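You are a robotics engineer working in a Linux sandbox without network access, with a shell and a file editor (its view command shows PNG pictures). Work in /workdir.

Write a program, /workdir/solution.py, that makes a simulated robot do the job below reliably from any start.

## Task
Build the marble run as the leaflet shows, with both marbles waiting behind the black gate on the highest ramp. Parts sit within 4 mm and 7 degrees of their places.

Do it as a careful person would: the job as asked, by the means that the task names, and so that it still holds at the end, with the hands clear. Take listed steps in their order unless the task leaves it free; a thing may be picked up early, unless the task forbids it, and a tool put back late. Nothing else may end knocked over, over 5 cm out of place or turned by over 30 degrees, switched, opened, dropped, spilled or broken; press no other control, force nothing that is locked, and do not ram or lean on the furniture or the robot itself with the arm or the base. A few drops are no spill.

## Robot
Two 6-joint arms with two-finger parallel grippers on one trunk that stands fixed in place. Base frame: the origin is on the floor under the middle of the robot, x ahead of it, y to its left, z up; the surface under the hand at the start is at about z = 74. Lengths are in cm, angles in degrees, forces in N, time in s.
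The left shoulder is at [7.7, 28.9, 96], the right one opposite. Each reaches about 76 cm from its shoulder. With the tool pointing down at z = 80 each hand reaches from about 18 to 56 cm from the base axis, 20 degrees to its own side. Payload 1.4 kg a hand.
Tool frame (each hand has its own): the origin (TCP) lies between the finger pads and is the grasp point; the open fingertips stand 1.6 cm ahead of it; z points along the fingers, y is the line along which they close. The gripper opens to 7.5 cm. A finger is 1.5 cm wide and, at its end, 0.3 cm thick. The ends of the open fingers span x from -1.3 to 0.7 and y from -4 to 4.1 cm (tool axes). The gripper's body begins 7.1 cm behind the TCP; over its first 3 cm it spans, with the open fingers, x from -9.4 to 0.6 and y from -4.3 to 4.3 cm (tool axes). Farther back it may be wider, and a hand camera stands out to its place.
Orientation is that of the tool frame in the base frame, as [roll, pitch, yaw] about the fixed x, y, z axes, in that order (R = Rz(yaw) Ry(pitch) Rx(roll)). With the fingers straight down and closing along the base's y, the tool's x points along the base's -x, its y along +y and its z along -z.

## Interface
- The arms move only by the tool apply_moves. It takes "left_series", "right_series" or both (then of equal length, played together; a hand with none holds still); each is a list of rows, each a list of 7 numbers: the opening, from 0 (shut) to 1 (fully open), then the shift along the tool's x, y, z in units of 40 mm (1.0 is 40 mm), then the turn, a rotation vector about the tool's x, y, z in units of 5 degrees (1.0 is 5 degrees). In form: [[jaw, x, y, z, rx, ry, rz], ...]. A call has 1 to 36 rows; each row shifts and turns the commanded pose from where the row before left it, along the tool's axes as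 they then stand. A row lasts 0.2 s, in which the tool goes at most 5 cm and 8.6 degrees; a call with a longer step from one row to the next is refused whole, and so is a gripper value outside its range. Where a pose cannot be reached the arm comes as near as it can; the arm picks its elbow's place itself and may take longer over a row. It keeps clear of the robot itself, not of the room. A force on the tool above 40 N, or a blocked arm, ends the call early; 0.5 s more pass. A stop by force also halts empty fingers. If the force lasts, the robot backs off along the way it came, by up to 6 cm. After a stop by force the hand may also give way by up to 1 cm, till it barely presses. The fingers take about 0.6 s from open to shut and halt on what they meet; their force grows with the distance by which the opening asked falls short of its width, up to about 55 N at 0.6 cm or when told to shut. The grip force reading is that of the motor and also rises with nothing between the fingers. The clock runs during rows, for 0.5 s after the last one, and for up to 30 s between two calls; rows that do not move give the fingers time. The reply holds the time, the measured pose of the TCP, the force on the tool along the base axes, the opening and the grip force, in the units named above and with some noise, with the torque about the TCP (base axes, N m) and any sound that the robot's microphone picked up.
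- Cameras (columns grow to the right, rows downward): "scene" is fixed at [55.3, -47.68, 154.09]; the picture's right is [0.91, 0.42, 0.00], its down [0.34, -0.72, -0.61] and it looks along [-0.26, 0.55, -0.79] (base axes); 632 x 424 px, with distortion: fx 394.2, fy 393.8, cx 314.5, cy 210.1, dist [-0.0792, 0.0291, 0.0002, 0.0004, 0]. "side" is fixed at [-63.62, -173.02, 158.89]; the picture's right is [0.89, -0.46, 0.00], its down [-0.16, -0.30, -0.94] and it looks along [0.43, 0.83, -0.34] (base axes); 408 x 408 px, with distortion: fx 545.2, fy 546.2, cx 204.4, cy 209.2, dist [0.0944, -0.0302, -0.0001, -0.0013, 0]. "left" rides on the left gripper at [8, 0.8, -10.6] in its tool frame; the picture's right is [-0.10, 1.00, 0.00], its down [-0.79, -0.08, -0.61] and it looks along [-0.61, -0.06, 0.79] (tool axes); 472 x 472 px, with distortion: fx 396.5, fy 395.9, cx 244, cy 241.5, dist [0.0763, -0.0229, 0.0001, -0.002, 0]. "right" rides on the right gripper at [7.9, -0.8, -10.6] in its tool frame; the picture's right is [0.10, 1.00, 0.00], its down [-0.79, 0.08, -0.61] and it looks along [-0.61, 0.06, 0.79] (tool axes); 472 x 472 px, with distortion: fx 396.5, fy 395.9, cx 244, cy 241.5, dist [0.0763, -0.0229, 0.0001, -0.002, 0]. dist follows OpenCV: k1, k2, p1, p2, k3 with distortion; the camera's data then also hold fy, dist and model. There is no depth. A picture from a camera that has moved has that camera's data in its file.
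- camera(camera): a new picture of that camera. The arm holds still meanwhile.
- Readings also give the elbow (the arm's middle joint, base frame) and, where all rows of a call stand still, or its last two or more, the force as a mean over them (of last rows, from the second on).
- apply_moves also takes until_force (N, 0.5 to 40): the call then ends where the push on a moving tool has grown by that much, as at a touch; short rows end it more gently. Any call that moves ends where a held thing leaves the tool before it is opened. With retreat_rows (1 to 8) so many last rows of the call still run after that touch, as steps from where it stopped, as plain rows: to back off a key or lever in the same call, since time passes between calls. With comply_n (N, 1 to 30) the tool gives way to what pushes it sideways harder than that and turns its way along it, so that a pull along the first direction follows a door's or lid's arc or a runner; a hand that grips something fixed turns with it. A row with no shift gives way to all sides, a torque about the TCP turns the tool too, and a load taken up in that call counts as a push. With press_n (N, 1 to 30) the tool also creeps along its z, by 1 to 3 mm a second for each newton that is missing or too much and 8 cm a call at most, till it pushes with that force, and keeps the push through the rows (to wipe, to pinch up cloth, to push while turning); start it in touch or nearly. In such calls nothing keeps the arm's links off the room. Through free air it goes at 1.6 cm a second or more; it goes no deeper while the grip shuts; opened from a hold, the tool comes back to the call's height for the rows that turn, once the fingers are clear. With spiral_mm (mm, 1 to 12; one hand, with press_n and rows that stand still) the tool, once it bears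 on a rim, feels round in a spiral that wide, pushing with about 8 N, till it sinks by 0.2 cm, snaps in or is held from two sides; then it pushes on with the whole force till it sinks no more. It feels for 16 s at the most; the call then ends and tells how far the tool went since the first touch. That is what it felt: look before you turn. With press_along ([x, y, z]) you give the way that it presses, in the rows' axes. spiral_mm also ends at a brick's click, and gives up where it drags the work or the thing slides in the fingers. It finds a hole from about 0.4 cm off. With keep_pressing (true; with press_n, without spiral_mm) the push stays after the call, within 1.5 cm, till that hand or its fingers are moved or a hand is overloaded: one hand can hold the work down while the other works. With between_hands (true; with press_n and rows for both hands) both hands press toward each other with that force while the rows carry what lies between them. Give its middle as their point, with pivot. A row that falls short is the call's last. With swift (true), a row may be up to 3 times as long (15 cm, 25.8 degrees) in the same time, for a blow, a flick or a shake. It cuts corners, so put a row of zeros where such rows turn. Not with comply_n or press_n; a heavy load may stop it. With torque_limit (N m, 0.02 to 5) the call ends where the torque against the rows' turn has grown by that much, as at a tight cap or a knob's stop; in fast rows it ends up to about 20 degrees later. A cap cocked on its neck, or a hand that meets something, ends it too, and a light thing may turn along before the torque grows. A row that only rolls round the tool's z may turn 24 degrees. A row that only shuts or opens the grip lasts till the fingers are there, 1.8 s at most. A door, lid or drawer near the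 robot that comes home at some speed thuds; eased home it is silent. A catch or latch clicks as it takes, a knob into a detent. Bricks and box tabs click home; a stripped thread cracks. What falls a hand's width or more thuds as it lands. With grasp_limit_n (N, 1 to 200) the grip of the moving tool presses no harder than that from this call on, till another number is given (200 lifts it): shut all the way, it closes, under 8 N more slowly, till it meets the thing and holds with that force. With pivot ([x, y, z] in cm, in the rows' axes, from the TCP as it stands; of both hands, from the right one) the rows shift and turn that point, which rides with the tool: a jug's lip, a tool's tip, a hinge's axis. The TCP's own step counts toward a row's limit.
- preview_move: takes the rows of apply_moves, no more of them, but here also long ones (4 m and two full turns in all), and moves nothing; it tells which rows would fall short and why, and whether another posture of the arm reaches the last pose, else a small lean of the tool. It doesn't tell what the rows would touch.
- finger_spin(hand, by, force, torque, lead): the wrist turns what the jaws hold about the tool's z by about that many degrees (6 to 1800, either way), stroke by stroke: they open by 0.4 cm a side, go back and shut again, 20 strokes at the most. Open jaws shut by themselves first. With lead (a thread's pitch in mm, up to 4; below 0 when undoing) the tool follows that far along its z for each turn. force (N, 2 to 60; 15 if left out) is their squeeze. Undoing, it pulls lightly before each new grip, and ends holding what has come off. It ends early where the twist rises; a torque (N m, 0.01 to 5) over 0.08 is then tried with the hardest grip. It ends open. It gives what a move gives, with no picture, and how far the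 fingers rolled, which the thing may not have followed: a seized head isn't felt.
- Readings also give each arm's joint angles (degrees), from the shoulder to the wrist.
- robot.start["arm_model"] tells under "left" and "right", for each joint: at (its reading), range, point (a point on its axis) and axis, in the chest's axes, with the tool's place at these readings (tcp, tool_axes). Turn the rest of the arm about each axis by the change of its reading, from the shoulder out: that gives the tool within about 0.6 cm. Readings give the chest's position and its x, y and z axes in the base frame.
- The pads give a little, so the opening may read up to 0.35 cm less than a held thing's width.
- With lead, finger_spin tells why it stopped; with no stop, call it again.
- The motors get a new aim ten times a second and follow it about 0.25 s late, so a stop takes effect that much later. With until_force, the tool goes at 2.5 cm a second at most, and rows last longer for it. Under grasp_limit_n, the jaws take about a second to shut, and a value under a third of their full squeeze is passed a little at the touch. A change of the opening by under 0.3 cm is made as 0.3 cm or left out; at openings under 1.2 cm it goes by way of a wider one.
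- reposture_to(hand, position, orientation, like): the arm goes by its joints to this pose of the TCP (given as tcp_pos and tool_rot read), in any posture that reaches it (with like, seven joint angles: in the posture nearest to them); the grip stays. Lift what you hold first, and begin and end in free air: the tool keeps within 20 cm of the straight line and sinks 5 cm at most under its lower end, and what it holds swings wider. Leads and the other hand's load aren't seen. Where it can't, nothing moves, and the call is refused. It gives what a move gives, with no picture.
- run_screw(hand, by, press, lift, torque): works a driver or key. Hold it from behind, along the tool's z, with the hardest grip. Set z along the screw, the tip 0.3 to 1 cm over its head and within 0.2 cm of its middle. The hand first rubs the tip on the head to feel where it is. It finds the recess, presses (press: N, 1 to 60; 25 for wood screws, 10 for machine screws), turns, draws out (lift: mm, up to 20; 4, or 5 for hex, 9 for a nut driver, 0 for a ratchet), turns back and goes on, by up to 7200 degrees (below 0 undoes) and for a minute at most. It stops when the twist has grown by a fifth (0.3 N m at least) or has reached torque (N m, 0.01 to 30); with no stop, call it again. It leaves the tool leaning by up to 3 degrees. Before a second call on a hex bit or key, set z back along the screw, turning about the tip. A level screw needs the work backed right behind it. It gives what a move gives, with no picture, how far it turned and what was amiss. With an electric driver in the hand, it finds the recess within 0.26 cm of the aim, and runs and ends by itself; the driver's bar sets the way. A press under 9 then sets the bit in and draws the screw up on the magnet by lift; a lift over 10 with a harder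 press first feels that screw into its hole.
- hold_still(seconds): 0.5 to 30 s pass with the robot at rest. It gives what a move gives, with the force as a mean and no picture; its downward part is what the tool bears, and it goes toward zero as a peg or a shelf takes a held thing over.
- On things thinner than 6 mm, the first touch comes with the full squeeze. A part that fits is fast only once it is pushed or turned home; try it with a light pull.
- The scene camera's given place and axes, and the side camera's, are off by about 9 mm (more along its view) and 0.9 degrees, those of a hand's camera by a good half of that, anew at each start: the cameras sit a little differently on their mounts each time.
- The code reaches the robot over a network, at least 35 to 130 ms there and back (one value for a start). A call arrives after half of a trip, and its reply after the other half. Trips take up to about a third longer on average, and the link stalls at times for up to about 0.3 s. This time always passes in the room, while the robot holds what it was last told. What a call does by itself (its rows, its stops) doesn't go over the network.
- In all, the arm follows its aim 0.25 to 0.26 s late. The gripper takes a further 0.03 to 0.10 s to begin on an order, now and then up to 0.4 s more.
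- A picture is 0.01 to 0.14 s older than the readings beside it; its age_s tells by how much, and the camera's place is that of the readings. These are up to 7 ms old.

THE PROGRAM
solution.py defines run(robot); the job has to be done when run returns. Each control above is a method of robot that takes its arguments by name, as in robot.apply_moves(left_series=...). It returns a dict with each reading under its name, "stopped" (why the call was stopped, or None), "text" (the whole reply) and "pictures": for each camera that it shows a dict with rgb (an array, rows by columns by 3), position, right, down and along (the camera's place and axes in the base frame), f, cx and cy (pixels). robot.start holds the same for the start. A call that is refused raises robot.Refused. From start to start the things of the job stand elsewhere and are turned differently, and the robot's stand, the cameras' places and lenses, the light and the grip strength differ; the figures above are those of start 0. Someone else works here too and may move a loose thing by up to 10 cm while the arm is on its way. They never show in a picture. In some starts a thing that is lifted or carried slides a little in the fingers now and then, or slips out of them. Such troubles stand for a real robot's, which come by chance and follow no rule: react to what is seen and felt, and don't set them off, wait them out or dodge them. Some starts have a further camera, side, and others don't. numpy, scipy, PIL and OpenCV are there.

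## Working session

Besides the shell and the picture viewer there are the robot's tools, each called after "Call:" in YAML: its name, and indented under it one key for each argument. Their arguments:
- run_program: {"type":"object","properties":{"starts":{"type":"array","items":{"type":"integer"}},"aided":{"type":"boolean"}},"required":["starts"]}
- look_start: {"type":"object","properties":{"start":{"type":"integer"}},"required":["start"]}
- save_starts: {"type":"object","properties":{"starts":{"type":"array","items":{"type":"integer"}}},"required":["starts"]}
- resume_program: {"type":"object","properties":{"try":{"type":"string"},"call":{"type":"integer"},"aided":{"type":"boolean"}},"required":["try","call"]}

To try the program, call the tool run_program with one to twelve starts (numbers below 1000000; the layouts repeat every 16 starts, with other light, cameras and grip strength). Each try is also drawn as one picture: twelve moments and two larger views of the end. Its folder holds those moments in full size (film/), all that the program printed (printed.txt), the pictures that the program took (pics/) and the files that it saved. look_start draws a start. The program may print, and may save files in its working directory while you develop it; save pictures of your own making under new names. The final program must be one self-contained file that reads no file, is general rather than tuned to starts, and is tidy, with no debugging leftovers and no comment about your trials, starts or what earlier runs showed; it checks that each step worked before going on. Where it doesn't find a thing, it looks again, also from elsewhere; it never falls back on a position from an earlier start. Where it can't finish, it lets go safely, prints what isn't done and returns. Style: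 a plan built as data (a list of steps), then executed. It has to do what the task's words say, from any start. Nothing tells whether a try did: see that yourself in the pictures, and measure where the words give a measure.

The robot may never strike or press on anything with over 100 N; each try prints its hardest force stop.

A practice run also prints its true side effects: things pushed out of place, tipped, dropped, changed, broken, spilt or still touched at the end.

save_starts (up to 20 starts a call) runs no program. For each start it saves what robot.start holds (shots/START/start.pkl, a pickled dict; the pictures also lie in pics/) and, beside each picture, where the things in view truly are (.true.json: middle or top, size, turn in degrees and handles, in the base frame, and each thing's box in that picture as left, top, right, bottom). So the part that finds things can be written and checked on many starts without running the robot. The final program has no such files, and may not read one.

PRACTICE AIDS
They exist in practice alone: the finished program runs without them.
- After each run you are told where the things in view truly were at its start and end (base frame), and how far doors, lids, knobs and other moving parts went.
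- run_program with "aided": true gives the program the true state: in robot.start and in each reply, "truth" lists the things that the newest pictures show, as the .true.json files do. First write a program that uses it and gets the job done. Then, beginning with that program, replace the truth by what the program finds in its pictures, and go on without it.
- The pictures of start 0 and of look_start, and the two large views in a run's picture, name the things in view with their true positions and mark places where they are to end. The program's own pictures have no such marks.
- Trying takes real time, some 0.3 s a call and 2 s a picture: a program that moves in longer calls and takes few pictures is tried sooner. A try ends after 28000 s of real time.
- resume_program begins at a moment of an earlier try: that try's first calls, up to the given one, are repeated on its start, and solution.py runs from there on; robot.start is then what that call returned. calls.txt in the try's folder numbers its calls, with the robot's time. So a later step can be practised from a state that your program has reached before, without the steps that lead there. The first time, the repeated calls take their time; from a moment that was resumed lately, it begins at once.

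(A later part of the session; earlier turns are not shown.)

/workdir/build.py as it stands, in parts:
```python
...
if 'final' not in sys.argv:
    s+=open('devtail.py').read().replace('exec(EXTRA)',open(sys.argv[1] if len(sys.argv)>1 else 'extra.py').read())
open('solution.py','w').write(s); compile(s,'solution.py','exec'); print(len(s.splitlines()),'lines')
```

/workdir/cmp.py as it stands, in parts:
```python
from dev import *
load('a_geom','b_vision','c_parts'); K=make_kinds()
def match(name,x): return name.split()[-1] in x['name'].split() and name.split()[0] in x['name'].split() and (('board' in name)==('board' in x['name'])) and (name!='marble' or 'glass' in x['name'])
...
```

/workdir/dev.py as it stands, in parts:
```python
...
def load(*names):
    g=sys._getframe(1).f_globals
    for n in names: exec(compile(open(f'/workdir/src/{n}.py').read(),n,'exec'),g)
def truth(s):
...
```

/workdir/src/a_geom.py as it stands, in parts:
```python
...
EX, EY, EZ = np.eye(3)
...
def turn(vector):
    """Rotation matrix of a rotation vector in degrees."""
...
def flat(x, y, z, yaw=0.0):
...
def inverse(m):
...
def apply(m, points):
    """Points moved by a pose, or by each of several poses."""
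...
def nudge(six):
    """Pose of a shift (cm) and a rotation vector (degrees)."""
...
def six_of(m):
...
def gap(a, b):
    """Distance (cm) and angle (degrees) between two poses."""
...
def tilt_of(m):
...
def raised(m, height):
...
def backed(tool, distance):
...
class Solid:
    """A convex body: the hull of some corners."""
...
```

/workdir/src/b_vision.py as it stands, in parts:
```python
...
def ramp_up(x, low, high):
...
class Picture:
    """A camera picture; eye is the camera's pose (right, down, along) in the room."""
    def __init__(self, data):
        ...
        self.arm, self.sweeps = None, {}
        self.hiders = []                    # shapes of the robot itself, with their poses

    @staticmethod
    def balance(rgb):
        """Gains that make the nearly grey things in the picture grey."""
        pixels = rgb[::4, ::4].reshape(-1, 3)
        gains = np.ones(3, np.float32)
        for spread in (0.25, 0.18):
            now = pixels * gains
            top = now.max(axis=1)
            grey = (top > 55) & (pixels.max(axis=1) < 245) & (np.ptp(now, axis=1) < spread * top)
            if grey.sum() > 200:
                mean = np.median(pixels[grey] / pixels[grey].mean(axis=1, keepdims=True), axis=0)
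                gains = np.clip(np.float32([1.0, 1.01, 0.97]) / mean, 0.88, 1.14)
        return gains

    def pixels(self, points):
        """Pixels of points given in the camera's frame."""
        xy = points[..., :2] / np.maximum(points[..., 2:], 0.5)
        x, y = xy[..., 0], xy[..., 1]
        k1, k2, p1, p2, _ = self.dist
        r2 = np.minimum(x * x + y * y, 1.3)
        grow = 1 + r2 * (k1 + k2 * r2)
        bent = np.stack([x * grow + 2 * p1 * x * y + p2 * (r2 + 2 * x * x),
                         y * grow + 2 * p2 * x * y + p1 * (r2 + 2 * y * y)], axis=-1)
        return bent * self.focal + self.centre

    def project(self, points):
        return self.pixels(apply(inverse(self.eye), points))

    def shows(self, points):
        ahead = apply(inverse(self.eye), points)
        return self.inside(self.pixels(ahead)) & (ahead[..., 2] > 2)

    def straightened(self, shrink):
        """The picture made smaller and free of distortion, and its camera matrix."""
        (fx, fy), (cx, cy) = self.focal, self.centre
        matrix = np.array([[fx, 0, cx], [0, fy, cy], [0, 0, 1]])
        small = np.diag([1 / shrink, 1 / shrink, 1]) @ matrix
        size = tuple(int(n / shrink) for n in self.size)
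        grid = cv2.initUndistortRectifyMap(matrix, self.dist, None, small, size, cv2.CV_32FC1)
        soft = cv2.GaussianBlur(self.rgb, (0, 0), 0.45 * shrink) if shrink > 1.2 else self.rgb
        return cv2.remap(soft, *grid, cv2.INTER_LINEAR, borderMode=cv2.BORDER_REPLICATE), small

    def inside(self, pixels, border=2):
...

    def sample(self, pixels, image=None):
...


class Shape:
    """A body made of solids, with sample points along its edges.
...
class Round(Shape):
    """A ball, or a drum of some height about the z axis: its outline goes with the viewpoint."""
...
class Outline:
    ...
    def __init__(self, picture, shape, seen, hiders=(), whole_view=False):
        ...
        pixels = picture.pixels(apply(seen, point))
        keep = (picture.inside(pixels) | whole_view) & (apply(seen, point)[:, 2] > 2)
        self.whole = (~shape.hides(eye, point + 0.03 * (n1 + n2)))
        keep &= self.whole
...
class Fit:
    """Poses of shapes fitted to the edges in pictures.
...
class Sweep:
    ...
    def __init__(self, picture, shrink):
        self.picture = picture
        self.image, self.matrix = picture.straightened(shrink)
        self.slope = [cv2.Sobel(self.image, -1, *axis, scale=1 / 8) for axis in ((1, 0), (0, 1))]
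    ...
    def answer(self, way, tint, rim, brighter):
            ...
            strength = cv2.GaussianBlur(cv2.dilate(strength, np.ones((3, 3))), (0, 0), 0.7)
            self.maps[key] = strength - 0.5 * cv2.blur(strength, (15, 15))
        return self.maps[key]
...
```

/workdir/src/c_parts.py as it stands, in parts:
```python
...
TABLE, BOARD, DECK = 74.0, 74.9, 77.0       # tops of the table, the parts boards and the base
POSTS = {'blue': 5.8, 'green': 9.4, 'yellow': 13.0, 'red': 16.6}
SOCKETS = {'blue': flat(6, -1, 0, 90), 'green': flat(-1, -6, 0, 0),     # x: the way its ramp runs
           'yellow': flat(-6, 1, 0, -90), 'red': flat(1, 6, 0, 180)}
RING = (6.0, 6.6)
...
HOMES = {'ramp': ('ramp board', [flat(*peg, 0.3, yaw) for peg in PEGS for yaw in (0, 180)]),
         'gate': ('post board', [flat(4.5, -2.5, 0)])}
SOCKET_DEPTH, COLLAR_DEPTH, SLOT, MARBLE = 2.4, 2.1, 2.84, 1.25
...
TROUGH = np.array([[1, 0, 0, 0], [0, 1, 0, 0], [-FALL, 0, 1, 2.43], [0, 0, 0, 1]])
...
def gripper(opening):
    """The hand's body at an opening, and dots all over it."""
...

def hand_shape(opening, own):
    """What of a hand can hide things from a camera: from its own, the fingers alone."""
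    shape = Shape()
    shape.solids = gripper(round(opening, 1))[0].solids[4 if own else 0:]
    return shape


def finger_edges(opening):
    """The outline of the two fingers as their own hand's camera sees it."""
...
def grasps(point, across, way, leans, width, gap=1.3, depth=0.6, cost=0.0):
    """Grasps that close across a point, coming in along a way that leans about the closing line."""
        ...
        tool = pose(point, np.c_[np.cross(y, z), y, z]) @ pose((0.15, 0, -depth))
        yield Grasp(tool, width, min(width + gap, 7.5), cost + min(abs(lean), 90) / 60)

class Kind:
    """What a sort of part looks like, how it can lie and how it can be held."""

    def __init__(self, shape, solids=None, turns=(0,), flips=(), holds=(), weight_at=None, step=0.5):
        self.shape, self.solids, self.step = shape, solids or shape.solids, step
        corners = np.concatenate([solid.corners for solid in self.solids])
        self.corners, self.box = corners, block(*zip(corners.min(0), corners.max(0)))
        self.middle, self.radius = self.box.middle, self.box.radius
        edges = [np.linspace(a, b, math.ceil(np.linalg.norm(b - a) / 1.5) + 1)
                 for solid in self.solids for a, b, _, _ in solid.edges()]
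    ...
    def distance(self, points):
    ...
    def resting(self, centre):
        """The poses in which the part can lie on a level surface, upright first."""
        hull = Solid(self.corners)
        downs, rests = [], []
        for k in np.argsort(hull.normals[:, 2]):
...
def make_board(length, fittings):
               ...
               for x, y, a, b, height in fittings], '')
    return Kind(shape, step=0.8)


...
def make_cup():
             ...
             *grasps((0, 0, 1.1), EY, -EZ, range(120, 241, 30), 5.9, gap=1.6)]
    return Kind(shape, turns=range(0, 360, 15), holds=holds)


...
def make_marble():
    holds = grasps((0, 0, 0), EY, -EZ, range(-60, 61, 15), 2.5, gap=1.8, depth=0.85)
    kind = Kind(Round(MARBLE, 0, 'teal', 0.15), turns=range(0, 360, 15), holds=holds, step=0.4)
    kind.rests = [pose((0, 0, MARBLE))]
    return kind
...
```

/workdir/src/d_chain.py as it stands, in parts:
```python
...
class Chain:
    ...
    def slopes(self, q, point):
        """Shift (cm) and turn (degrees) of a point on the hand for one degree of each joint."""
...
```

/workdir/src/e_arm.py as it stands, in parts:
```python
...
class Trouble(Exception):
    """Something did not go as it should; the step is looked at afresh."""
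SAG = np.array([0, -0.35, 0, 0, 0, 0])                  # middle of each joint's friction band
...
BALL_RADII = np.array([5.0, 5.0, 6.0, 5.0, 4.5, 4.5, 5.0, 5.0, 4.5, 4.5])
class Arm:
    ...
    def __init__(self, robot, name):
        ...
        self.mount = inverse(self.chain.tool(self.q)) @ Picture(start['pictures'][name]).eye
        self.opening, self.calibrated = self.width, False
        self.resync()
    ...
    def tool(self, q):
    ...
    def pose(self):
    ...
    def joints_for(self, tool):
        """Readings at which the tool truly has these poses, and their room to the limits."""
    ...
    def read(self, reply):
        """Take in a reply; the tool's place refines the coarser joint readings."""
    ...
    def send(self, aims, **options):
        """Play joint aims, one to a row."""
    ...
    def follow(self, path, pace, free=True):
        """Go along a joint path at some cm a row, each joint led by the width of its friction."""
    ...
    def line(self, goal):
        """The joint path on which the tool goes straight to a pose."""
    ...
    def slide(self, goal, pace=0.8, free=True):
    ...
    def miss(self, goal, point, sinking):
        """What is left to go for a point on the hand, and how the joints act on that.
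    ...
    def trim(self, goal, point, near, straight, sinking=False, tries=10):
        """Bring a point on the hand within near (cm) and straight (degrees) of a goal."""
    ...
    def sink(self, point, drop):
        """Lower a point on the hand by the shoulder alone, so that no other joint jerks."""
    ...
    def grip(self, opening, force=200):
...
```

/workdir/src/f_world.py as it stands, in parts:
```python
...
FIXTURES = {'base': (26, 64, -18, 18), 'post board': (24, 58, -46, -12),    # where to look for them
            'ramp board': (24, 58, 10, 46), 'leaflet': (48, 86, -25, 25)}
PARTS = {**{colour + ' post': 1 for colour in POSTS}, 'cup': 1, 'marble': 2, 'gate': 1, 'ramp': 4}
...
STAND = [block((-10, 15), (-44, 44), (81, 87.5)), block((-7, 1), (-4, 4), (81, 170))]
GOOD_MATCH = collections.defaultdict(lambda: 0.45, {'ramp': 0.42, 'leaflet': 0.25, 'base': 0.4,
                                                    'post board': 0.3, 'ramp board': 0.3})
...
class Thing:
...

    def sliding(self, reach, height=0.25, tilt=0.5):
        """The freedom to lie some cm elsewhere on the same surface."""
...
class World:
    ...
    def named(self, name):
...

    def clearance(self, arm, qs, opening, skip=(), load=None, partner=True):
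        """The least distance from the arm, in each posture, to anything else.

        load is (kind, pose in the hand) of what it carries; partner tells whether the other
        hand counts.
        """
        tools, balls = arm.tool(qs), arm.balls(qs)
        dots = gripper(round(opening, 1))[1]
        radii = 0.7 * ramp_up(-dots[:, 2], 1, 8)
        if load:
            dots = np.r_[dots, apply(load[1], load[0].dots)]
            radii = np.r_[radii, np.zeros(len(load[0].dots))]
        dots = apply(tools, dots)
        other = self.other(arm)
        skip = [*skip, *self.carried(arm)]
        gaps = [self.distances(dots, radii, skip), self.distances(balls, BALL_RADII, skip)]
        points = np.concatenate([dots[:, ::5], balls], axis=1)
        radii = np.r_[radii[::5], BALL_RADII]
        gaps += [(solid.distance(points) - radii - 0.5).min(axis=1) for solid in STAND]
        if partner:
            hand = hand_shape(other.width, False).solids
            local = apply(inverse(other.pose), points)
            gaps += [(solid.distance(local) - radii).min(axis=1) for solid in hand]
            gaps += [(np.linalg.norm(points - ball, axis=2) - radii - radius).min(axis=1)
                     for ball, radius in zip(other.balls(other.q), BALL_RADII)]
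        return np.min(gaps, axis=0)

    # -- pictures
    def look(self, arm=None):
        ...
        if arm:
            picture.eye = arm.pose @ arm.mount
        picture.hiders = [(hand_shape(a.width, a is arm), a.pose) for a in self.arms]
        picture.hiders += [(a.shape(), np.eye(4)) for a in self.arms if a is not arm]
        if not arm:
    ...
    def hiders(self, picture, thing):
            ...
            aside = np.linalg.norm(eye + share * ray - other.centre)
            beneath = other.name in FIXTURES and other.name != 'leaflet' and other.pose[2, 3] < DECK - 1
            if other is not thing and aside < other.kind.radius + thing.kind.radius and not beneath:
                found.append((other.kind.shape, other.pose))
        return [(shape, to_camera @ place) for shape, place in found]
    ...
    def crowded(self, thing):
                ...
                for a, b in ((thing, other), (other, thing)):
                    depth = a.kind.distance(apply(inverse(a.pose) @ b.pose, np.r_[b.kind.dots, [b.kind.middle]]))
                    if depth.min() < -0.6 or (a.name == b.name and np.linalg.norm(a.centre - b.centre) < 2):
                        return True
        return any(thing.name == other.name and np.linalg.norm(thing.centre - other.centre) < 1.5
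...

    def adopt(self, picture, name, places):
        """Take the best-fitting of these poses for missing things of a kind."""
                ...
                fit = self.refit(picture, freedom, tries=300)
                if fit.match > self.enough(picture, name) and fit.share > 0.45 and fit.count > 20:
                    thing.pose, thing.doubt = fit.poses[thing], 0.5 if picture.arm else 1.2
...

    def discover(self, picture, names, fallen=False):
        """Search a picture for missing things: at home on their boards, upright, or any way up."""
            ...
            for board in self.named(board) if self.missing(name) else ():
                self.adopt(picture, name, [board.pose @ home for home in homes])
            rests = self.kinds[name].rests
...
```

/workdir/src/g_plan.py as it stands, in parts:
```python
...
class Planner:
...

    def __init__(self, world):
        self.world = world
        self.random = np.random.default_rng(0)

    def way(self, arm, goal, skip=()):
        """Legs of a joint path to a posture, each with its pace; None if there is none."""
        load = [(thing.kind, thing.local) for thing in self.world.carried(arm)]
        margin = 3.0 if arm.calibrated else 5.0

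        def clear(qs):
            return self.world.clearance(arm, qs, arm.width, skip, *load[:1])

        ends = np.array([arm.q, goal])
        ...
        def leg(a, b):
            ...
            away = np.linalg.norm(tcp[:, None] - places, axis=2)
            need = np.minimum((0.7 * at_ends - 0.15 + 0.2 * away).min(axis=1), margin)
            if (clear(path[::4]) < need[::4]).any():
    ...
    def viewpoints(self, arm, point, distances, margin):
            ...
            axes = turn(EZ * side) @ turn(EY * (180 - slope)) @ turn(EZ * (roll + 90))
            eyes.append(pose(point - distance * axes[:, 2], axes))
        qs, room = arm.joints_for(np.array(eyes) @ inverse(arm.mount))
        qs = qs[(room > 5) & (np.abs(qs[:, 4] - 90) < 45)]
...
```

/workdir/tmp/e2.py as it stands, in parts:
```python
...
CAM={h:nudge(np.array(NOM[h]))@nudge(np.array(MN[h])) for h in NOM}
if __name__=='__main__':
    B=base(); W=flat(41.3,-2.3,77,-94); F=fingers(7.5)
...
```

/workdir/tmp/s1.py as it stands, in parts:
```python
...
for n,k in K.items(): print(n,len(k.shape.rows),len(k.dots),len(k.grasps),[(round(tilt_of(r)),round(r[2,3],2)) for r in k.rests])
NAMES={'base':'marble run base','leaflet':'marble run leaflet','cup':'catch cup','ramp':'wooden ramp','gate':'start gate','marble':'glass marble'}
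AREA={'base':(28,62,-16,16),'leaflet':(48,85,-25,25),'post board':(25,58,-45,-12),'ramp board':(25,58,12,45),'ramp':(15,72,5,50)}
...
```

View /workdir/tmp/m.png

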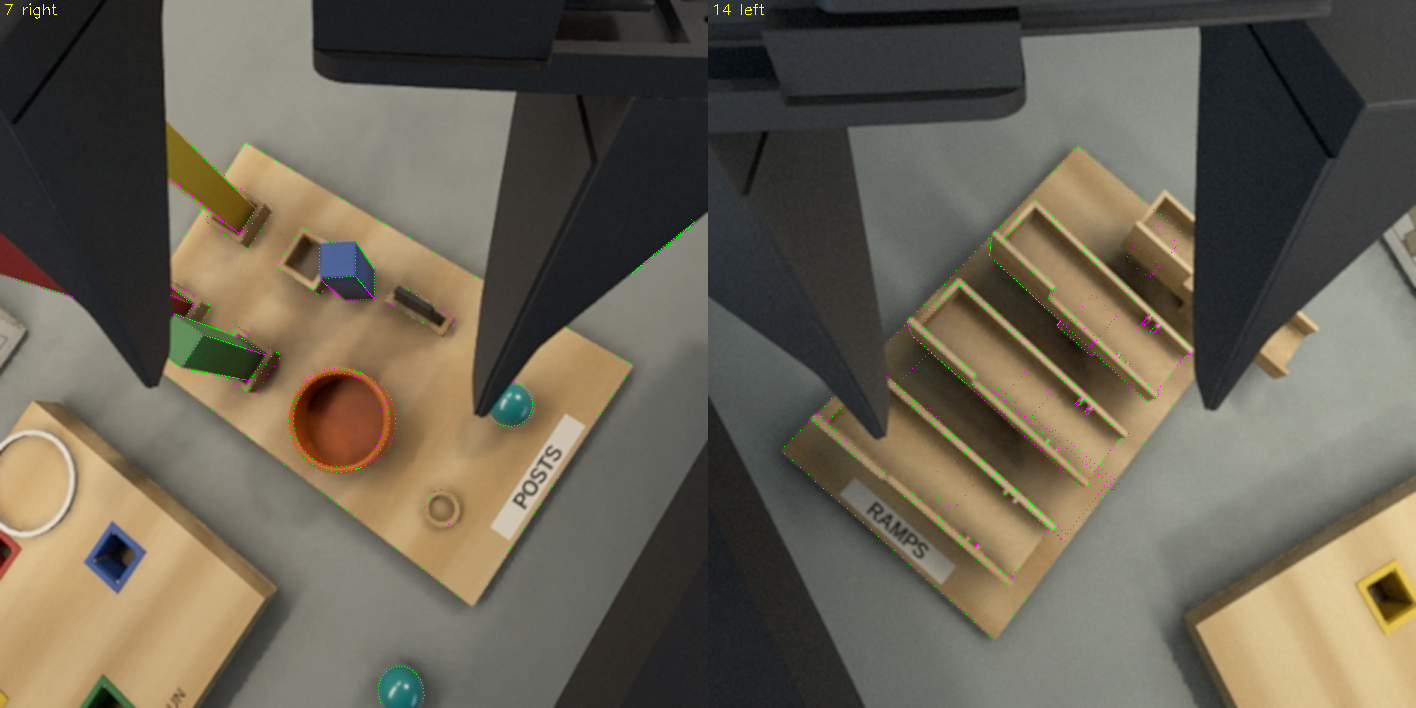

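```bash
cd /workdir; python3 - <<'EOF'
def edit(p,*pairs):
    p='/workdir/src/'+p; s=open(p).read()
    for a,b in pairs:
        assert a in s,(p,a); s=s.replace(a,b)
    open(p,'w').write(s)
edit('b_vision.py',
('''        self.hiders = []                    # shapes of the robot itself, with their poses
''','''        self.hiders = []                    # shapes of the robot itself, with their poses
        self.mask = np.zeros(rgb.shape[:2], np.float32)         # 1 on the camera's own fingers
'''),
('''    def straightened(self, shrink):
        """The picture made smaller and free of distortion, and its camera matrix."""''',
'''    def blank(self, solids, place):
        """Mask the camera's own hand, with a few pixels to spare."""
        for solid in solids:
            dots = [np.linspace(a, b, 4) for a, b in itertools.combinations(solid.corners, 2)]
            pixels = self.project(apply(place, np.concatenate(dots)))
            cv2.fillConvexPoly(self.mask, cv2.convexHull(np.rint(pixels).astype(np.int32)), 1)
        self.mask = cv2.dilate(self.mask, np.ones((9, 9)))

    def masks(self, points):
        """Which points, given in the camera's frame, lie behind the masked hand."""
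        return (self.sample(self.pixels(points), self.mask) > 0.5) & (points[:, 2] > 16)

    def straightened(self, shrink):
        """The picture and its mask made smaller and free of distortion, and their camera matrix."""'''),
('''        return cv2.remap(soft, *grid, cv2.INTER_LINEAR, borderMode=cv2.BORDER_REPLICATE), small
''','''        return (cv2.remap(soft, *grid, cv2.INTER_LINEAR, borderMode=cv2.BORDER_REPLICATE),
                cv2.remap(self.mask, *grid, cv2.INTER_LINEAR), small)
'''),
('''        keep = (picture.inside(pixels) | whole_view) & (apply(seen, point)[:, 2] > 2)
''','''        ahead = apply(seen, point)
        keep = ((picture.inside(pixels) & ~picture.masks(ahead)) | whole_view) & (ahead[:, 2] > 2)
'''),
("self.image, self.matrix = picture.straightened(shrink)","self.image, self.mask, self.matrix = picture.straightened(shrink)"),
("self.maps[key] = strength - 0.5 * cv2.blur(strength, (15, 15))",
 "self.maps[key] = np.where(self.mask > 0.3, np.float32(0.1),\n                                      strength - 0.5 * cv2.blur(strength, (15, 15)))"))
edit('c_parts.py',
('''def hand_shape(opening, own):
    """What of a hand can hide things from a camera: from its own, the fingers alone."""
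    shape = Shape()
    shape.solids = gripper(round(opening, 1))[0].solids[4 if own else 0:]
    return shape
''','''def hand_shape(opening, own):
    """What of a hand can hide things from a camera: from its own, the palm and fingers alone."""
    shape, solids = Shape(), gripper(round(opening, 1))[0].solids
    shape.solids = solids[:1] + solids[4:] if own else solids
    return shape
'''),
("cost + min(abs(lean), 90) / 60)","cost + min(abs(lean), 90) / 150)"),
('''        self.middle, self.radius = self.box.middle, self.box.radius
''','''        self.hull, self.middle, self.radius = Solid(corners), self.box.middle, self.box.radius
'''),
("        hull = Solid(self.corners)\n        downs, rests = [], []","        hull, downs, rests = self.hull, [], []"),
('''    holds = grasps((0, 0, 0), EY, -EZ, range(-60, 61, 15), 2.5, gap=1.8, depth=0.85)
    kind = Kind(Round(MARBLE, 0, 'teal', 0.15), turns=range(0, 360, 15), holds=holds, step=0.4)
''','''    holds = list(grasps((0, 0, 0), EY, -EZ, [0], 2.5, gap=1.8, depth=0.85))[:1]
    kind = Kind(Round(MARBLE, 0, 'teal', 0.15), turns=range(0, 360, 15), holds=holds, step=0.4,
                flips=[lean * EY for lean in range(-60, 61, 15) if lean], force=15)
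'''),
("holds=(), weight_at=None, step=0.5):","holds=(), weight_at=None, step=0.5,\n                 force=45):"),
("self.shape, self.solids, self.step = shape, solids or shape.solids, step","self.shape, self.solids, self.step, self.force = shape, solids or shape.solids, step, force"),
("turns=range(0, 360, 15), holds=holds)\n","turns=range(0, 360, 15), holds=holds, force=18)\n"),
('''    return Kind(shape, step=0.8)
''','''    kind = Kind(shape, step=0.8)
    kind.hider = Shape()
    kind.hider.solids = shape.solids[1:]
    return kind
'''),
('''        corners = np.concatenate([solid.corners for solid in self.solids])
''','''        self.hider = shape
        corners = np.concatenate([solid.corners for solid in self.solids])
'''))
edit('f_world.py',
('''            beneath = other.name in FIXTURES and other.name != 'leaflet' and other.pose[2, 3] < DECK - 1
            if other is not thing and aside < other.kind.radius + thing.kind.radius and not beneath:
                found.append((other.kind.shape, other.pose))''','''            if other is not thing and aside < other.kind.radius + thing.kind.radius:
                found.append((other.kind.hider, other.pose))'''),
('''            picture.eye = arm.pose @ arm.mount
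''','''            picture.eye = arm.pose @ arm.mount
            picture.blank(hand_shape(arm.width, True).solids, arm.pose)
'''),
('''                    depth = a.kind.distance(apply(inverse(a.pose) @ b.pose, np.r_[b.kind.dots, [b.kind.middle]]))
                    if depth.min() < -0.6 or (a.name == b.name and np.linalg.norm(a.centre - b.centre) < 2):
                        return True''','''                    dots = apply(inverse(a.pose) @ b.pose, np.r_[b.kind.dots, [b.kind.middle]])
                    body = a.kind.hull if a.name == b.name else a.kind
                    if body.distance(dots).min() < -0.7 * max(a.doubt, b.doubt):
                        return True'''),
("{'ramp': 0.42,","{'ramp': 0.56,"),
("def adopt(self, picture, name, places):","def adopt(self, picture, name, places, expected=False):"),
("if fit.match > self.enough(picture, name) and fit.share > 0.45 and fit.count > 20:",
 "least = self.enough(picture, name) * (0.7 if expected and name != 'ramp' else 1)\n                if fit.match > least and fit.share > 0.45 and fit.count > 20:"),
("[board.pose @ home for home in homes])","[board.pose @ home for home in homes], True)"),
("def sliding(self, reach, height=0.25, tilt=0.5):","def sliding(self, reach, height=0.35, tilt=0.6):"),
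('''    def clearance(self, arm, qs, opening, skip=(), load=None, partner=True):
        """The least distance from the arm, in each posture, to anything else.

        load is (kind, pose in the hand) of what it carries; partner tells whether the other
        hand counts.
        """
        tools, balls = arm.tool(qs), arm.balls(qs)
        dots = gripper(round(opening, 1))[1]
        radii = 0.7 * ramp_up(-dots[:, 2], 1, 8)
        if load:
            dots = np.r_[dots, apply(load[1], load[0].dots)]
            radii = np.r_[radii, np.zeros(len(load[0].dots))]
        dots = apply(tools, dots)
        other = self.other(arm)
        skip = [*skip, *self.carried(arm)]
        gaps = [self.distances(dots, radii, skip), self.distances(balls, BALL_RADII, skip)]
        points = np.concatenate([dots[:, ::5], balls], axis=1)
        radii = np.r_[radii[::5], BALL_RADII]
        gaps += [(solid.distance(points) - radii - 0.5).min(axis=1) for solid in STAND]
        if partner:
            hand = hand_shape(other.width, False).solids
            local = apply(inverse(other.pose), points)
            gaps += [(solid.distance(local) - radii).min(axis=1) for solid in hand]
            gaps += [(np.linalg.norm(points - ball, axis=2) - radii - radius).min(axis=1)
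                     for ball, radius in zip(other.balls(other.q), BALL_RADII)]
        return np.min(gaps, axis=0)
''','''    def clearance(self, arm, qs, opening, skip=(), load=(), partner=None):
        """The least distance from the arm, in each posture, to anything else.

        load are dots on what it carries; partner is the other arm's posture, if that counts.
        """
        balls, (dots, radii) = arm.balls(qs), hand_dots(opening)
        dots = apply(arm.tool(qs), np.r_[dots, np.reshape(load, (-1, 3))])
        radii = np.r_[radii, np.zeros(len(load))]
        skip = [*skip, *self.carried(arm)]
        gaps = [self.distances(dots, radii, skip), self.distances(balls, BALL_RADII, skip)]
        points = np.concatenate([dots[:, ::3], balls], axis=1)
        radii = np.r_[radii[::3], BALL_RADII]
        gaps += [(solid.distance(points) - radii - 0.5).min(axis=1) for solid in STAND]
        if partner is not None:
            other = self.other(arm)
            local = apply(inverse(other.tool(partner)), points)
            gaps += [(solid.distance(local) - radii).min(axis=1)
                     for solid in hand_shape(other.width, False).solids]
            gaps += [(np.linalg.norm(points - ball, axis=2) - radii - radius).min(axis=1)
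                     for ball, radius in zip(other.balls(partner), BALL_RADII)]
        return np.min(gaps, axis=0)
'''))
edit('c_parts.py',('''def hand_shape(''','''def hand_dots(opening):
    """Dots all over the hand, and a margin for each that grows away from the fingertips."""
    dots = gripper(round(opening, 1))[1]
    return dots, 0.7 * ramp_up(-dots[:, 2], 1, 8)


def hand_shape('''))
edit('g_plan.py',
('''        load = [(thing.kind, thing.local) for thing in self.world.carried(arm)]
        margin = 3.0 if arm.calibrated else 5.0

        def clear(qs):
            return self.world.clearance(arm, qs, arm.width, skip, *load[:1])
''','''        load = [dot for thing in self.world.carried(arm) for dot in apply(thing.local, thing.kind.dots)]
        margin, opening = 3.0 if arm.calibrated else 5.0, arm.width if load else arm.opening

        def clear(qs):
            return self.world.clearance(arm, qs, opening, skip, load, self.world.other(arm).q)
'''),
("need = np.minimum((0.7 * at_ends - 0.15 + 0.2 * away).min(axis=1), margin)","need = np.minimum((np.minimum(at_ends, 0.7 * at_ends) - 0.2 + 0.15 * away).min(axis=1), margin)"),
('''            eyes.append(pose(point - distance * axes[:, 2], axes))
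''','''            eyes.append(pose(point - distance * axes[:, 2], axes @ turn(-13 * EX)))
'''),
('''    def __init__(self, world):
        self.world = world
        self.random = np.random.default_rng(0)
''','''    def __init__(self, world):
        self.world = world
        self.random = np.random.default_rng(0)
        self.failed = collections.Counter()
'''),
('''PARKS =''','''MEETING = ((22, -12, 99), (38, 12, 113))        # where one hand may pass a part to the other
HAND_OVER = 3.0             # what that costs, against grasps that are awkward or tight
Hold = collections.namedtuple('Hold', 'arm grasp turn cost')    # turn: which symmetry of the part
PARKS ='''))
open('/workdir/src/g_plan.py','a').write('''
    @staticmethod
    def awkward(arm, qs, room):
        """A cost for postures near a limit, with a bent wrist, or with the camera looking level."""
        tools = arm.tool(qs)
        tilt = np.degrees(np.arccos(np.clip(-tools[..., 2, 2], -1, 1)))
        gaze = (tools @ arm.mount)[..., 2, 2]
        return (np.maximum(9 - room, 0) / 5 + np.abs(qs[..., 4] - 90) / 150 + np.abs(qs[..., 5]) / 500
                + tilt / 100 + 2 * np.maximum(gaze + 0.6, 0))

    def holds(self, arm, thing, place, grasps, rise):
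        """The best way, for each grasp, in which an arm can take a part from a pose or leave it there."""
        best = {}
        for opening in {grasp.opening for grasp in grasps}:
            pairs = [(i, same) for i, grasp in enumerate(grasps) if grasp.opening == opening
                     for same in thing.kind.same]
            tools = place @ np.array([same @ grasps[i].tool for i, same in pairs])
            qs, room = arm.joints_for(np.stack([tools, backed(tools, 3), backed(tools, LOOK_BACK),
                                                raised(tools, rise / 2), raised(tools, rise)], axis=1))
            room = room.min(axis=1)
            able = np.flatnonzero(room > 2.5)
            if not len(able):
                continue
            gaps = self.world.clearance(arm, qs[able].reshape(-1, 6), opening, [thing])
            gaps = (gaps.reshape(-1, 5) - (0, 0.1, 0.3, 0.1, 0.2)).min(axis=1)
            costs = self.awkward(arm, qs[able, 0], room[able]) + 2 * np.maximum(1.2 - gaps, 0)
            for k, gap_left, cost in zip(able, gaps, costs):
                i, same = pairs[k]
                cost += self.failed[self.key(arm, tools[k])]
                if gap_left > 0.2 and (i not in best or cost < best[i].cost):
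                    best[i] = Hold(arm, grasps[i], same, cost)
        return best

    @staticmethod
    def key(arm, tool):
        """Grasps that come from about the same side count as one when they fail."""
        return arm.name, *np.rint(tool[:3, :2].ravel() * 1.5), *np.rint(tool[:3, 3] / 8)

    @functools.lru_cache(None)
    def offers(self, arm):
        """Postures in which an arm can hold a part out to the other."""
        tools = np.tile(np.eye(4), (4000, 1, 1))
        tools[:, :3, :3] = Rotation.random(len(tools), self.random).as_matrix()
        tools[:, :3, 3] = self.random.uniform(*MEETING, (len(tools), 3))
        qs, room = arm.joints_for(np.stack([tools, backed(tools, LOOK_BACK)], axis=1))
        return qs[(room.min(axis=1) > 6) & (tools[:, 2, 2] < 0.2), 0][:300]

    def hand_overs(self, giver, grasp, thing):
        """Grasps by which the other hand can take over a part: index, hold, postures of both arms."""
        taker, kind = self.world.other(giver), thing.kind
        offers = self.offers(giver)
        offers = offers[self.world.clearance(giver, offers, grasp.opening, [thing],
                                             apply(inverse(grasp.tool), kind.dots)) > 3]
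        tools, strain = giver.tool(offers), self.awkward(giver, offers, giver.chain.room(offers))
        body = hand_shape(grasp.opening, False).solids
        for (i, second), same in itertools.product(enumerate(kind.grasps), kind.same[::len(kind.same) // 9 + 1]):
            across = inverse(grasp.tool) @ same @ second.tool
            if np.linalg.norm(across[:3, 3]) < 1.5 or across[2, 2] > 0.7:
                continue
            dots, radii = hand_dots(second.opening)
            dots = apply(np.array([across, backed(across, 3), pose((0, 0, 3)) @ across]), dots)
            gap_left = min((solid.distance(dots) - radii).min() for solid in body)
            if gap_left > 0.5:
                qs, room = taker.joints_for(np.stack([tools @ across, backed(tools @ across, LOOK_BACK)], axis=1))
                room = room.min(axis=1)
                costs = np.where(room > 4, strain + self.awkward(taker, qs[:, 0], room), np.inf) / 4
                order = [k for k in np.argsort(costs)[:6] if room[k] > 4]
                if order:
                    cost = costs[order[0]] + HAND_OVER + max(1.5 - gap_left, 0)
                    yield i, Hold(taker, second, same, cost), list(zip(offers[order], qs[order]))

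    def meeting(self, hold, thing, postures):
        """The first of the giver's postures at which both arms keep clear of all else."""
        for offer, reaches in postures:
            if self.world.clearance(hold.arm, reaches, hold.grasp.opening, [thing]).min() > 3:
                balls = self.world.other(hold.arm).balls(offer)
                apart = np.linalg.norm(hold.arm.balls(reaches)[:, :, None] - balls, axis=3)
                if (apart - BALL_RADII - BALL_RADII[:, None]).min() > 3:
                    if self.world.clearance(hold.arm, reaches[1:], hold.grasp.opening, [thing], partner=offer) > 1:
                        return offer
        return None

    def route(self, thing, seat, rise):
        """The cheapest actions that bring a part to its seat: (verb, hold, the giver's posture)."""
        kind, queue, count = thing.kind, [], itertools.count()
        ends = {arm: self.holds(arm, thing, seat, kind.grasps, rise) for arm in self.world.arms}
        least = min((end.cost + end.grasp.cost for found in ends.values() for end in found.values()), default=None)

        def push(cost, verb, *rest):
            heapq.heappush(queue, (cost, next(count), verb, *rest))

        def reached(cost, hold, end, actions):
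            if end:
                push(cost + end.cost + end.grasp.cost, 'done', cost, end, [*actions, ('put', end, None)], None)
            if least is not None and len(actions) < 3:
                push(cost + HAND_OVER + least, 'branch', cost, hold, actions, None)

        if thing.carrier in self.world.arms:
            arm = thing.carrier
            grasp = arm.grasp._replace(tool=inverse(thing.local))
            reached(0, Hold(arm, grasp, None, 0), self.holds(arm, thing, seat, [grasp], rise).get(0), [])
        else:
            for arm in self.world.arms:
                for i, hold in self.holds(arm, thing, thing.pose, kind.grasps, LIFT).items():
                    reached(hold.cost + 0.5 * hold.grasp.cost, hold, ends[arm].get(i), [('take', hold, None)])
        tried = []
        while queue and len(tried) < 40:
            _, _, verb, cost, hold, actions, extra = heapq.heappop(queue)
            if verb == 'done':
                return actions
            if verb == 'pass':
                offer = self.meeting(hold, thing, extra[1])
                if offer is not None:
                    reached(cost, hold, ends[hold.arm].get(extra[0]), [*actions, ('pass', hold, offer)])
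            elif not any(arm is hold.arm and np.less(gap(tool, hold.grasp.tool), (1, 25)).all() for arm, tool in tried):
                tried.append((hold.arm, hold.grasp.tool))
                for i, second, postures in self.hand_overs(hold.arm, hold.grasp, thing):
                    end = ends[second.arm].get(i)
                    rest = end.cost + end.grasp.cost if end else HAND_OVER + least
                    push(cost + second.cost + rest, 'pass', cost + second.cost, second, actions, (i, postures))
        return None
''')
edit('g_plan.py',("MEETING =","LIFT = 4.5                  # how far a part is lifted straight up from where it stood\nMEETING ="))
EOF
cat > src/h_job.py <<'EOF'
# ---------------------------------------------------------------- the leaflet as data

# seat: the part's pose on what it rests on; depth: how far it goes into or over that;
# foot: the point of the part that enters first; play: how well that has to be aimed;
# let_go: where it is released, from its seat, if it is to roll there by itself.
Step = collections.namedtuple('Step', 'label part on seat depth foot play let_go', defaults=[None])


def post_and_ramp(colour):
    post, half = colour + ' post', POSTS[colour] / 2
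    return [Step(post, post, 'base', SOCKETS[colour] @ flat(0, 0, half - SOCKET_DEPTH),
                 SOCKET_DEPTH, (0, 0, -half), 0.05),
            Step('ramp on the ' + post, 'ramp', post, flat(0, 0, half - COLLAR_DEPTH),
                 COLLAR_DEPTH, (0, 0, 0), 0.05)]


def marble_step(label, x):
    seat, start = (apply(TROUGH, (along, 0, FLOOR + MARBLE + 0.01)) for along in (x, -1.7))
    return Step(label, 'marble', TOP_RAMP, pose(seat), 0, (0, 0, 0), 0.15, start - seat + 1.1 * EZ)


FLOOR, TOP_RAMP = 0.31, 'ramp on the red post'
PLAN = [Step('cup', 'cup', 'base', flat(*RING, 0), 0.3, (0, 0, 0), 0.04),
        *post_and_ramp('blue'), *post_and_ramp('green'), *post_and_ramp('yellow'), *post_and_ramp('red'),
        Step('gate', 'gate', TOP_RAMP, pose(apply(TROUGH, (SLOT, 0, FLOOR))), 1.27, (0, 0, 0), 0.025),
        marble_step('first marble', SLOT - 0.2 - MARBLE),
        marble_step('second marble', SLOT - 0.2 - 3 * MARBLE)]


# ---------------------------------------------------------------- doing the job

MOUNT_SPREAD = (0.3, 0.3, 0.5, 0.3, 0.3, 0.3)
HOVER = 0.45                # how far above its mouth a part is lined up


class Builder:
    def __init__(self, robot):
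        self.world = World(robot)
        self.planner = Planner(self.world)
        eye = Picture(robot.start['pictures']['scene']).eye[:3, 3]
        self.parks = {arm: self.planner.park(arm, eye) for arm in self.world.arms}
        self.built = {}

    # -- getting about

    def travel(self, arm, goal, skip=()):
        legs = self.planner.way(arm, goal, skip)
        if legs is None:
            raise Trouble(f'no free way for the {arm.name} arm')
        for path, pace in legs:
            arm.follow(path, pace)

    def reach(self, arm, tool):
        q, room = arm.joints_for(tool)
        if room < 1:
            raise Trouble(f'the {arm.name} arm cannot reach that far')
        self.travel(arm, q)

    def park(self, arm):
        if np.abs(arm.q - self.parks[arm]).max() > 3:
            self.travel(arm, self.parks[arm])

    # -- getting to know the table

    def calibrate(self, arm):
        """Learn the errors of an arm and of its camera's mount from pictures of the base."""
        world = self.world
        base, = world.named('base')
        given, doubt = base.pose, 3.0 if base.doubt > 0.5 else 0.01
        sights, views, visited = [], [], []
        for opening in (7.5, 5.0, 3.0, 6.5, 4.0, 7.5, 5.5, 7.0):
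            qs = self.planner.viewpoints(arm, base.pose[:3, 3], (24, 29, 34), 3.0 if sights else 5.0)
            if sights:
                novelty = np.linalg.norm((qs[:, None] - visited) * (1, 1, 1, 1, 1, 0.5), axis=2).min(axis=1)
                q = qs[np.argsort(-novelty)[len(qs) // 8]]
            else:
                q = qs[np.argsort(np.abs(qs[:, 4:] - (90, 0)).sum(axis=1))[len(views)]]
            arm.opening = opening
            self.travel(arm, q)
            picture = world.look(arm)
            visited.append(arm.q)
            views.append((picture, finger_edges(arm.width), []))
            fit = world.find_base(picture, 1.0 if sights else 2.0)
            if fit:
                sights.append((arm.q, inverse(picture.eye) @ fit.poses[base], fit.cover))
                base.pose = arm.calibrate(sights, given, doubt)
                arm.calibrated = len(sights) > 1
            if len(sights) == 5:
                break
        if len(sights) < 3:
            raise Trouble(f'the {arm.name} hand cannot make out the base')
        mount = arm.mount
        fit = Fit(views, lambda x: [inverse(mount @ nudge(x))] * len(views), MOUNT_SPREAD, 4000)
        arm.mount = mount @ nudge(fit.x)
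        base.pose, base.doubt = arm.calibrate(sights, given, doubt), 0.3
        self.last_fit = fit

    def overlook(self, point, distance=34, nth=0):
        """A picture of a point from above, by the hand on its side if that can."""
        for arm in self.world.arms[::1 if point[1] < 0 else -1]:
            qs = self.planner.viewpoints(arm, point, (distance, distance + 6), 3.0)
            if len(qs):
                plain = np.abs(qs[:, 4:] - (90, 0)).sum(axis=1) + np.arange(len(qs))
                q = qs[plain.argmin()] if not nth else qs[self.planner.random.integers(len(qs))]
                self.park(self.world.other(arm))
                arm.opening = 7.5
                self.travel(arm, q)
                return self.world.look(arm)
        return None

    def survey(self):
        """Find the base, the boards and the parts, and calibrate both arms."""
        world = self.world
        for arm in world.arms:
            arm.follow(np.array([arm.q, arm.q - np.eye(6)[1] * 12]), 3.0)
        for arm in world.arms:
            self.park(arm)
        scene = world.look()
        plain = [*FIXTURES, *(name for name in PARTS if name not in HOMES)]
        world.discover(scene, plain)
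        self.calibrate(world.arms[0])
        self.built['base'], = world.things = world.named('base')
        world.realign(scene)
        world.discover(scene, plain)
        for arm, name, part in zip(world.arms, ('post board', 'ramp board'), ('gate', 'ramp')):
            if not arm.calibrated:
                self.calibrate(arm)
            board, = world.named(name)
            picture = self.overlook(board.centre + 3 * EZ)
            world.things.remove(board)
            world.discover(picture, [name])
            world.review(picture, [thing for thing in world.things if thing.name in PARTS])
            world.discover(picture, [part])
            self.park(arm)
        self.search()

    def lost(self):
        return [name for name in PARTS if self.world.missing(name)]

    def search(self):
        """Look for all missing parts: with the scene camera, then from above all over the table."""
        world = self.world
        if not self.lost():
            return
        for arm in world.arms:
            self.park(arm)
        scene = world.look()
        for fallen in (False, True):
            for name in self.lost():
                for hint in world.hints(scene, name, fallen):
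                    if world.missing(name):
                        self.examine(self.overlook(hint, 26), fallen)
        for nth, spot in itertools.product(range(2), TOUR):
            if self.lost():
                self.examine(self.overlook(np.array([*spot, BOARD]), 34, nth), True)

    def examine(self, picture, fallen):
        if picture:
            self.world.review(picture, [thing for thing in self.world.things if thing.name in PARTS])
            self.world.discover(picture, self.lost())
            if fallen:
                self.world.discover(picture, self.lost(), True)

    # -- close looks

    def sight_build(self, picture, focus=None):
        """Bring the pose of the base and all on it up to date, as this hand sees it from here."""
        world, base = self.world, self.built['base']
        group = [base, *world.carried(base)]
        centre = pose((picture.arm.pose[:3, 3] + base.centre) / 2)
        for reach in (0.2, 1.0):
            freedoms = [Freedom(group, centre, reach * np.array([1, 1, 1, 1.5, 1.5, 2]))]
            if focus and focus is not base:
                freedoms.append(Freedom([focus], pose(focus.centre), (0.06, 0.06, 0.04, 0.4, 0.4, 2)))
            fit = world.refit(picture, *freedoms)
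            if fit.match > 0.42:
                base.pose = fit.poses[base]
                if focus:
                    focus.pose = fit.poses[focus]
                return fit
        raise Trouble('the base is not where it was')

    def sight_held(self, picture, thing):
        """Bring a held part's pose up to date; it may have slid or turned between the pads."""
        arm = thing.carrier
        for reach in (0.2, 0.8):
            spread = (reach, 0.05, reach, 0.7, 12 * reach, 0.7)
            freedoms = [Freedom([thing], arm.pose @ pose((0, 0, 0.6)), spread)]
            if picture.arm is not arm:
                freedoms = [Freedom([thing], pose(thing.centre), [2.5 * reach] * 3 + [8 * reach] * 3)]
            fit = self.world.refit(picture, *freedoms)
            if fit.match > GOOD_MATCH[thing.name] * (1 if reach < 0.5 else 0.7):
                thing.pose = fit.poses[thing]
                return fit
        if fit.count > 20:
            raise Trouble(f'the {thing.name} is not seen in the hand')
        return fit

    def sight_loose(self, picture, thing):
        """Bring a part that is to be taken, and its neighbours, up to date."""
        world = self.world
        if not any(world.confirm(picture, thing, reach) for reach in (max(0.4, thing.doubt), 1.6)):
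            world.forget(thing)
            world.discover(picture, [thing.name])
            raise Trouble(f'the {thing.name} is not where it was')

    # -- handling

    def approach(self, hold, thing, sight):
        """Bring the open hand round a part, looking twice on the way, and shut it."""
        arm, grasp = hold.arm, hold.grasp
        thing.pose = thing.pose @ hold.turn
        arm.opening = grasp.opening
        self.reach(arm, backed(thing.pose @ grasp.tool, LOOK_BACK))
        for back in (3.0, 0.0):
            picture, expected = self.world.look(arm), thing.centre
            sight(picture, thing)
            if back:
                near = [t for t in self.world.things if t is not thing and np.linalg.norm(t.centre - expected) < 14]
                self.world.review(picture, near)
            path = arm.line(backed(thing.pose @ grasp.tool, back))
            if (np.linalg.norm(thing.centre - expected) > 2
                    or self.world.clearance(arm, path, grasp.opening, [thing]).min() < 0.05):
                raise Trouble(f'the way to the {thing.name} is not as planned')
            arm.follow(path, 0.9 if back else 0.6)
        arm.trim(thing.pose @ grasp.tool, (0, 0, 0.6), 0.1, 2.0, tries=4)
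        arm.grip(0, thing.kind.force)
        if abs(arm.width + 0.1 - grasp.width) > 0.35:
            arm.grip(grasp.opening)
            arm.slide(backed(arm.pose, LOOK_BACK))
            raise Trouble(f'the {thing.name} was not gripped as meant')
        thing.pass_to(arm)
        thing.local = nudge(six_of(thing.local @ grasp.tool) * (1, 0, 1, 0, 1, 0)) @ inverse(grasp.tool)
        arm.grasp = grasp

    def take(self, hold, thing):
        arm = hold.arm
        self.park(self.world.other(arm))
        self.approach(hold, thing, self.sight_loose)
        arm.slide(raised(arm.pose, LIFT), 0.6)
        self.sight_held(self.world.look(arm), thing)

    def hand_over(self, hold, thing, offer):
        giver = thing.carrier
        self.park(hold.arm)
        self.travel(giver, offer)
        self.sight_held(self.world.look(giver), thing)
        self.approach(hold, thing, self.sight_held)
        giver.grip(giver.grasp.opening)
        giver.slide(backed(giver.pose, LOOK_BACK), 0.9)
        self.park(giver)
        self.sight_held(self.world.look(hold.arm), thing)

    def seat(self, step):
        """Where a step's part is let go, in the room."""
        place = self.built[step.on].pose @ step.seat
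        return place if step.let_go is None else place @ pose(step.let_go)

    def put(self, hold, thing, step):
        arm, world, support = hold.arm, self.world, self.built[step.on]
        thing.pose = thing.pose @ inverse(hold.turn)

        def goal(height):
            return raised(self.seat(step), height) @ inverse(thing.local)

        def height():
            return apply(thing.pose, step.foot)[2] - apply(self.seat(step), step.foot)[2]

        def sight():
            picture = world.look(arm)
            self.sight_held(picture, thing)
            self.sight_build(picture, support)

        self.park(world.other(arm))
        self.reach(arm, goal(step.depth + 3))
        sight()
        if step.depth:
            self.enter(arm, thing, step, goal, height, sight)
            arm.slide(goal(-0.5), 0.4, free=False)
            self.pressed(arm, thing, step, height())
            arm.send([arm.q + SAG] * 2)
        else:
            arm.slide(goal(0), 0.6)
            sight()
            arm.trim(goal(0), apply(thing.local, step.foot), step.play, 3.0, tries=5)
        arm.grip(arm.grasp.opening)
        thing.pass_to(None)
        arm.slide(backed(arm.pose, LOOK_BACK), 0.7)
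        self.check(world.look(arm), thing, step)

    def pressed(self, arm, thing, step, height):
        pass

    def enter(self, arm, thing, step, goal, height, sight):
        """Line a part up just over its mouth and let it in; try again if it lands on the rim."""
        for attempt in range(7):
            foot = apply(thing.local, step.foot)
            q, _ = arm.joints_for(goal(step.depth))
            q[1] += HOVER / arm.chain.slopes(q, apply(goal(step.depth), foot))[2, 1]
            arm.slide(arm.tool(q), 0.6)
            for _ in range(3):
                sight()
                foot = apply(thing.local, step.foot)
                off = np.linalg.norm(arm.miss(goal(step.depth), foot, True)[0][:2])
                arm.trim(goal(step.depth), foot, step.play, 0.8, sinking=True)
                if off < 0.15:
                    break
            arm.sink(foot, height() - step.depth + 0.55)
            self.pressed(arm, thing, step, height())
            if height() < step.depth - 0.2:
                return
        raise Trouble(f'the {thing.name} does not go in')

    def check(self, picture, thing, step):
        """Look whether a part that was let go sits where the leaflet shows it."""
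        self.sight_build(picture)
        thing.pose = seat = self.built[step.on].pose @ step.seat
        fit = self.world.refit(picture, Freedom([thing], pose(thing.centre), (0.15, 0.15, 0.2, 1, 1, 3)))
        thing.pose = fit.poses[thing]
        self.checked(step, fit, six_of(inverse(seat) @ thing.pose))
        thing.pass_to(self.built['base'])
        self.built[step.label] = thing

    def checked(self, step, fit, off):
        pass

    def work(self, step):
        """One action toward a step of the plan."""
        world = self.world
        things = [thing for thing in world.named(step.part) if thing not in self.built.values()]
        held = [thing for thing in things if thing.carrier]
        if not held:
            self.search()
            things = [thing for thing in world.named(step.part) if thing not in self.built.values()]
        routes = ((thing, self.planner.route(thing, self.seat(step), step.depth + 3))
                  for thing in held or sorted(things, key=lambda thing: -abs(thing.centre[1])))
        thing, actions = next(((thing, actions) for thing, actions in routes if actions), (None, None))
        if not actions:
            raise Trouble(f'no way to bring a {step.part} to its place')
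        verb, hold, offer = actions[0]
        if verb == 'take':
            self.take(hold, thing)
        elif verb == 'pass':
            self.hand_over(hold, thing, offer)
        else:
            self.put(hold, thing, step)


def run(robot):
    builder = Builder(robot)
    builder.survey()
    for step in PLAN:
        while step.label not in builder.built:
            builder.work(step)
    for arm in builder.world.arms:
        builder.park(arm)
EOF
python3 - <<'EOF'
def edit(p,*pairs):
    p='/workdir/src/'+p; s=open(p).read()
    for a,b in pairs:
        assert a in s,(p,a); s=s.replace(a,b)
    open(p,'w').write(s)
edit('f_world.py',("STAND =","TOUR = [(x, y) for y in (-28, 28, 0, -44, 44) for x in (30, 46, 62)]\nSTAND ="),
('''    def discover(self''','''    def hints(self, picture, name, fallen):
        """The few places in a picture that look most like a missing part."""
        rests, found = self.kinds[name].rests, []
        for rest in rests[1:] if fallen else rests[:1]:
            for place in self.guesses(picture, name, rest):
                thing = Thing(name, self.kinds[name], place)
                if not self.crowded(thing):
                    fit = self.refit(picture, thing.sliding(0.6, 0.02, 0.02), tries=300)
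                    found.append(((fit.match - 0.12) * fit.share, thing.centre))
        places = []
        for score, place in sorted(found, key=lambda item: -item[0]):
            if score > 0.1 and all(np.linalg.norm(place - other) > 8 for other in places):
                places.append(place)
        return places[:2]

    def discover(self'''))
edit('e_arm.py',("self.opening, self.calibrated = self.width, False","self.opening, self.calibrated, self.grasp = self.width, False, None"))
EOF
cat > edit.py <<'EOF'
def edit(p,*pairs):
    p='/workdir/'+(p if p.endswith('tail.py') or '/' in p or p=='extra.py' else 'src/'+p); s=open(p).read()
    for a,b in pairs:
        assert a in s,(p,a); s=s.replace(a,b)
    open(p,'w').write(s)
def between(p,a,b,new):
    p='/workdir/src/'+p; s=open(p).read(); i=s.index(a); j=s.index(b,i) if b else len(s); open(p,'w').write(s[:i]+new+s[j:])
EOF
cat > tmp/t4.py <<'EOF'
import sys; sys.path.insert(0,'/workdir')
from dev import *
load('a_geom','b_vision','c_parts','d_chain','e_arm','f_world','g_plan','h_job')
class Fake:
    class Refused(Exception): pass
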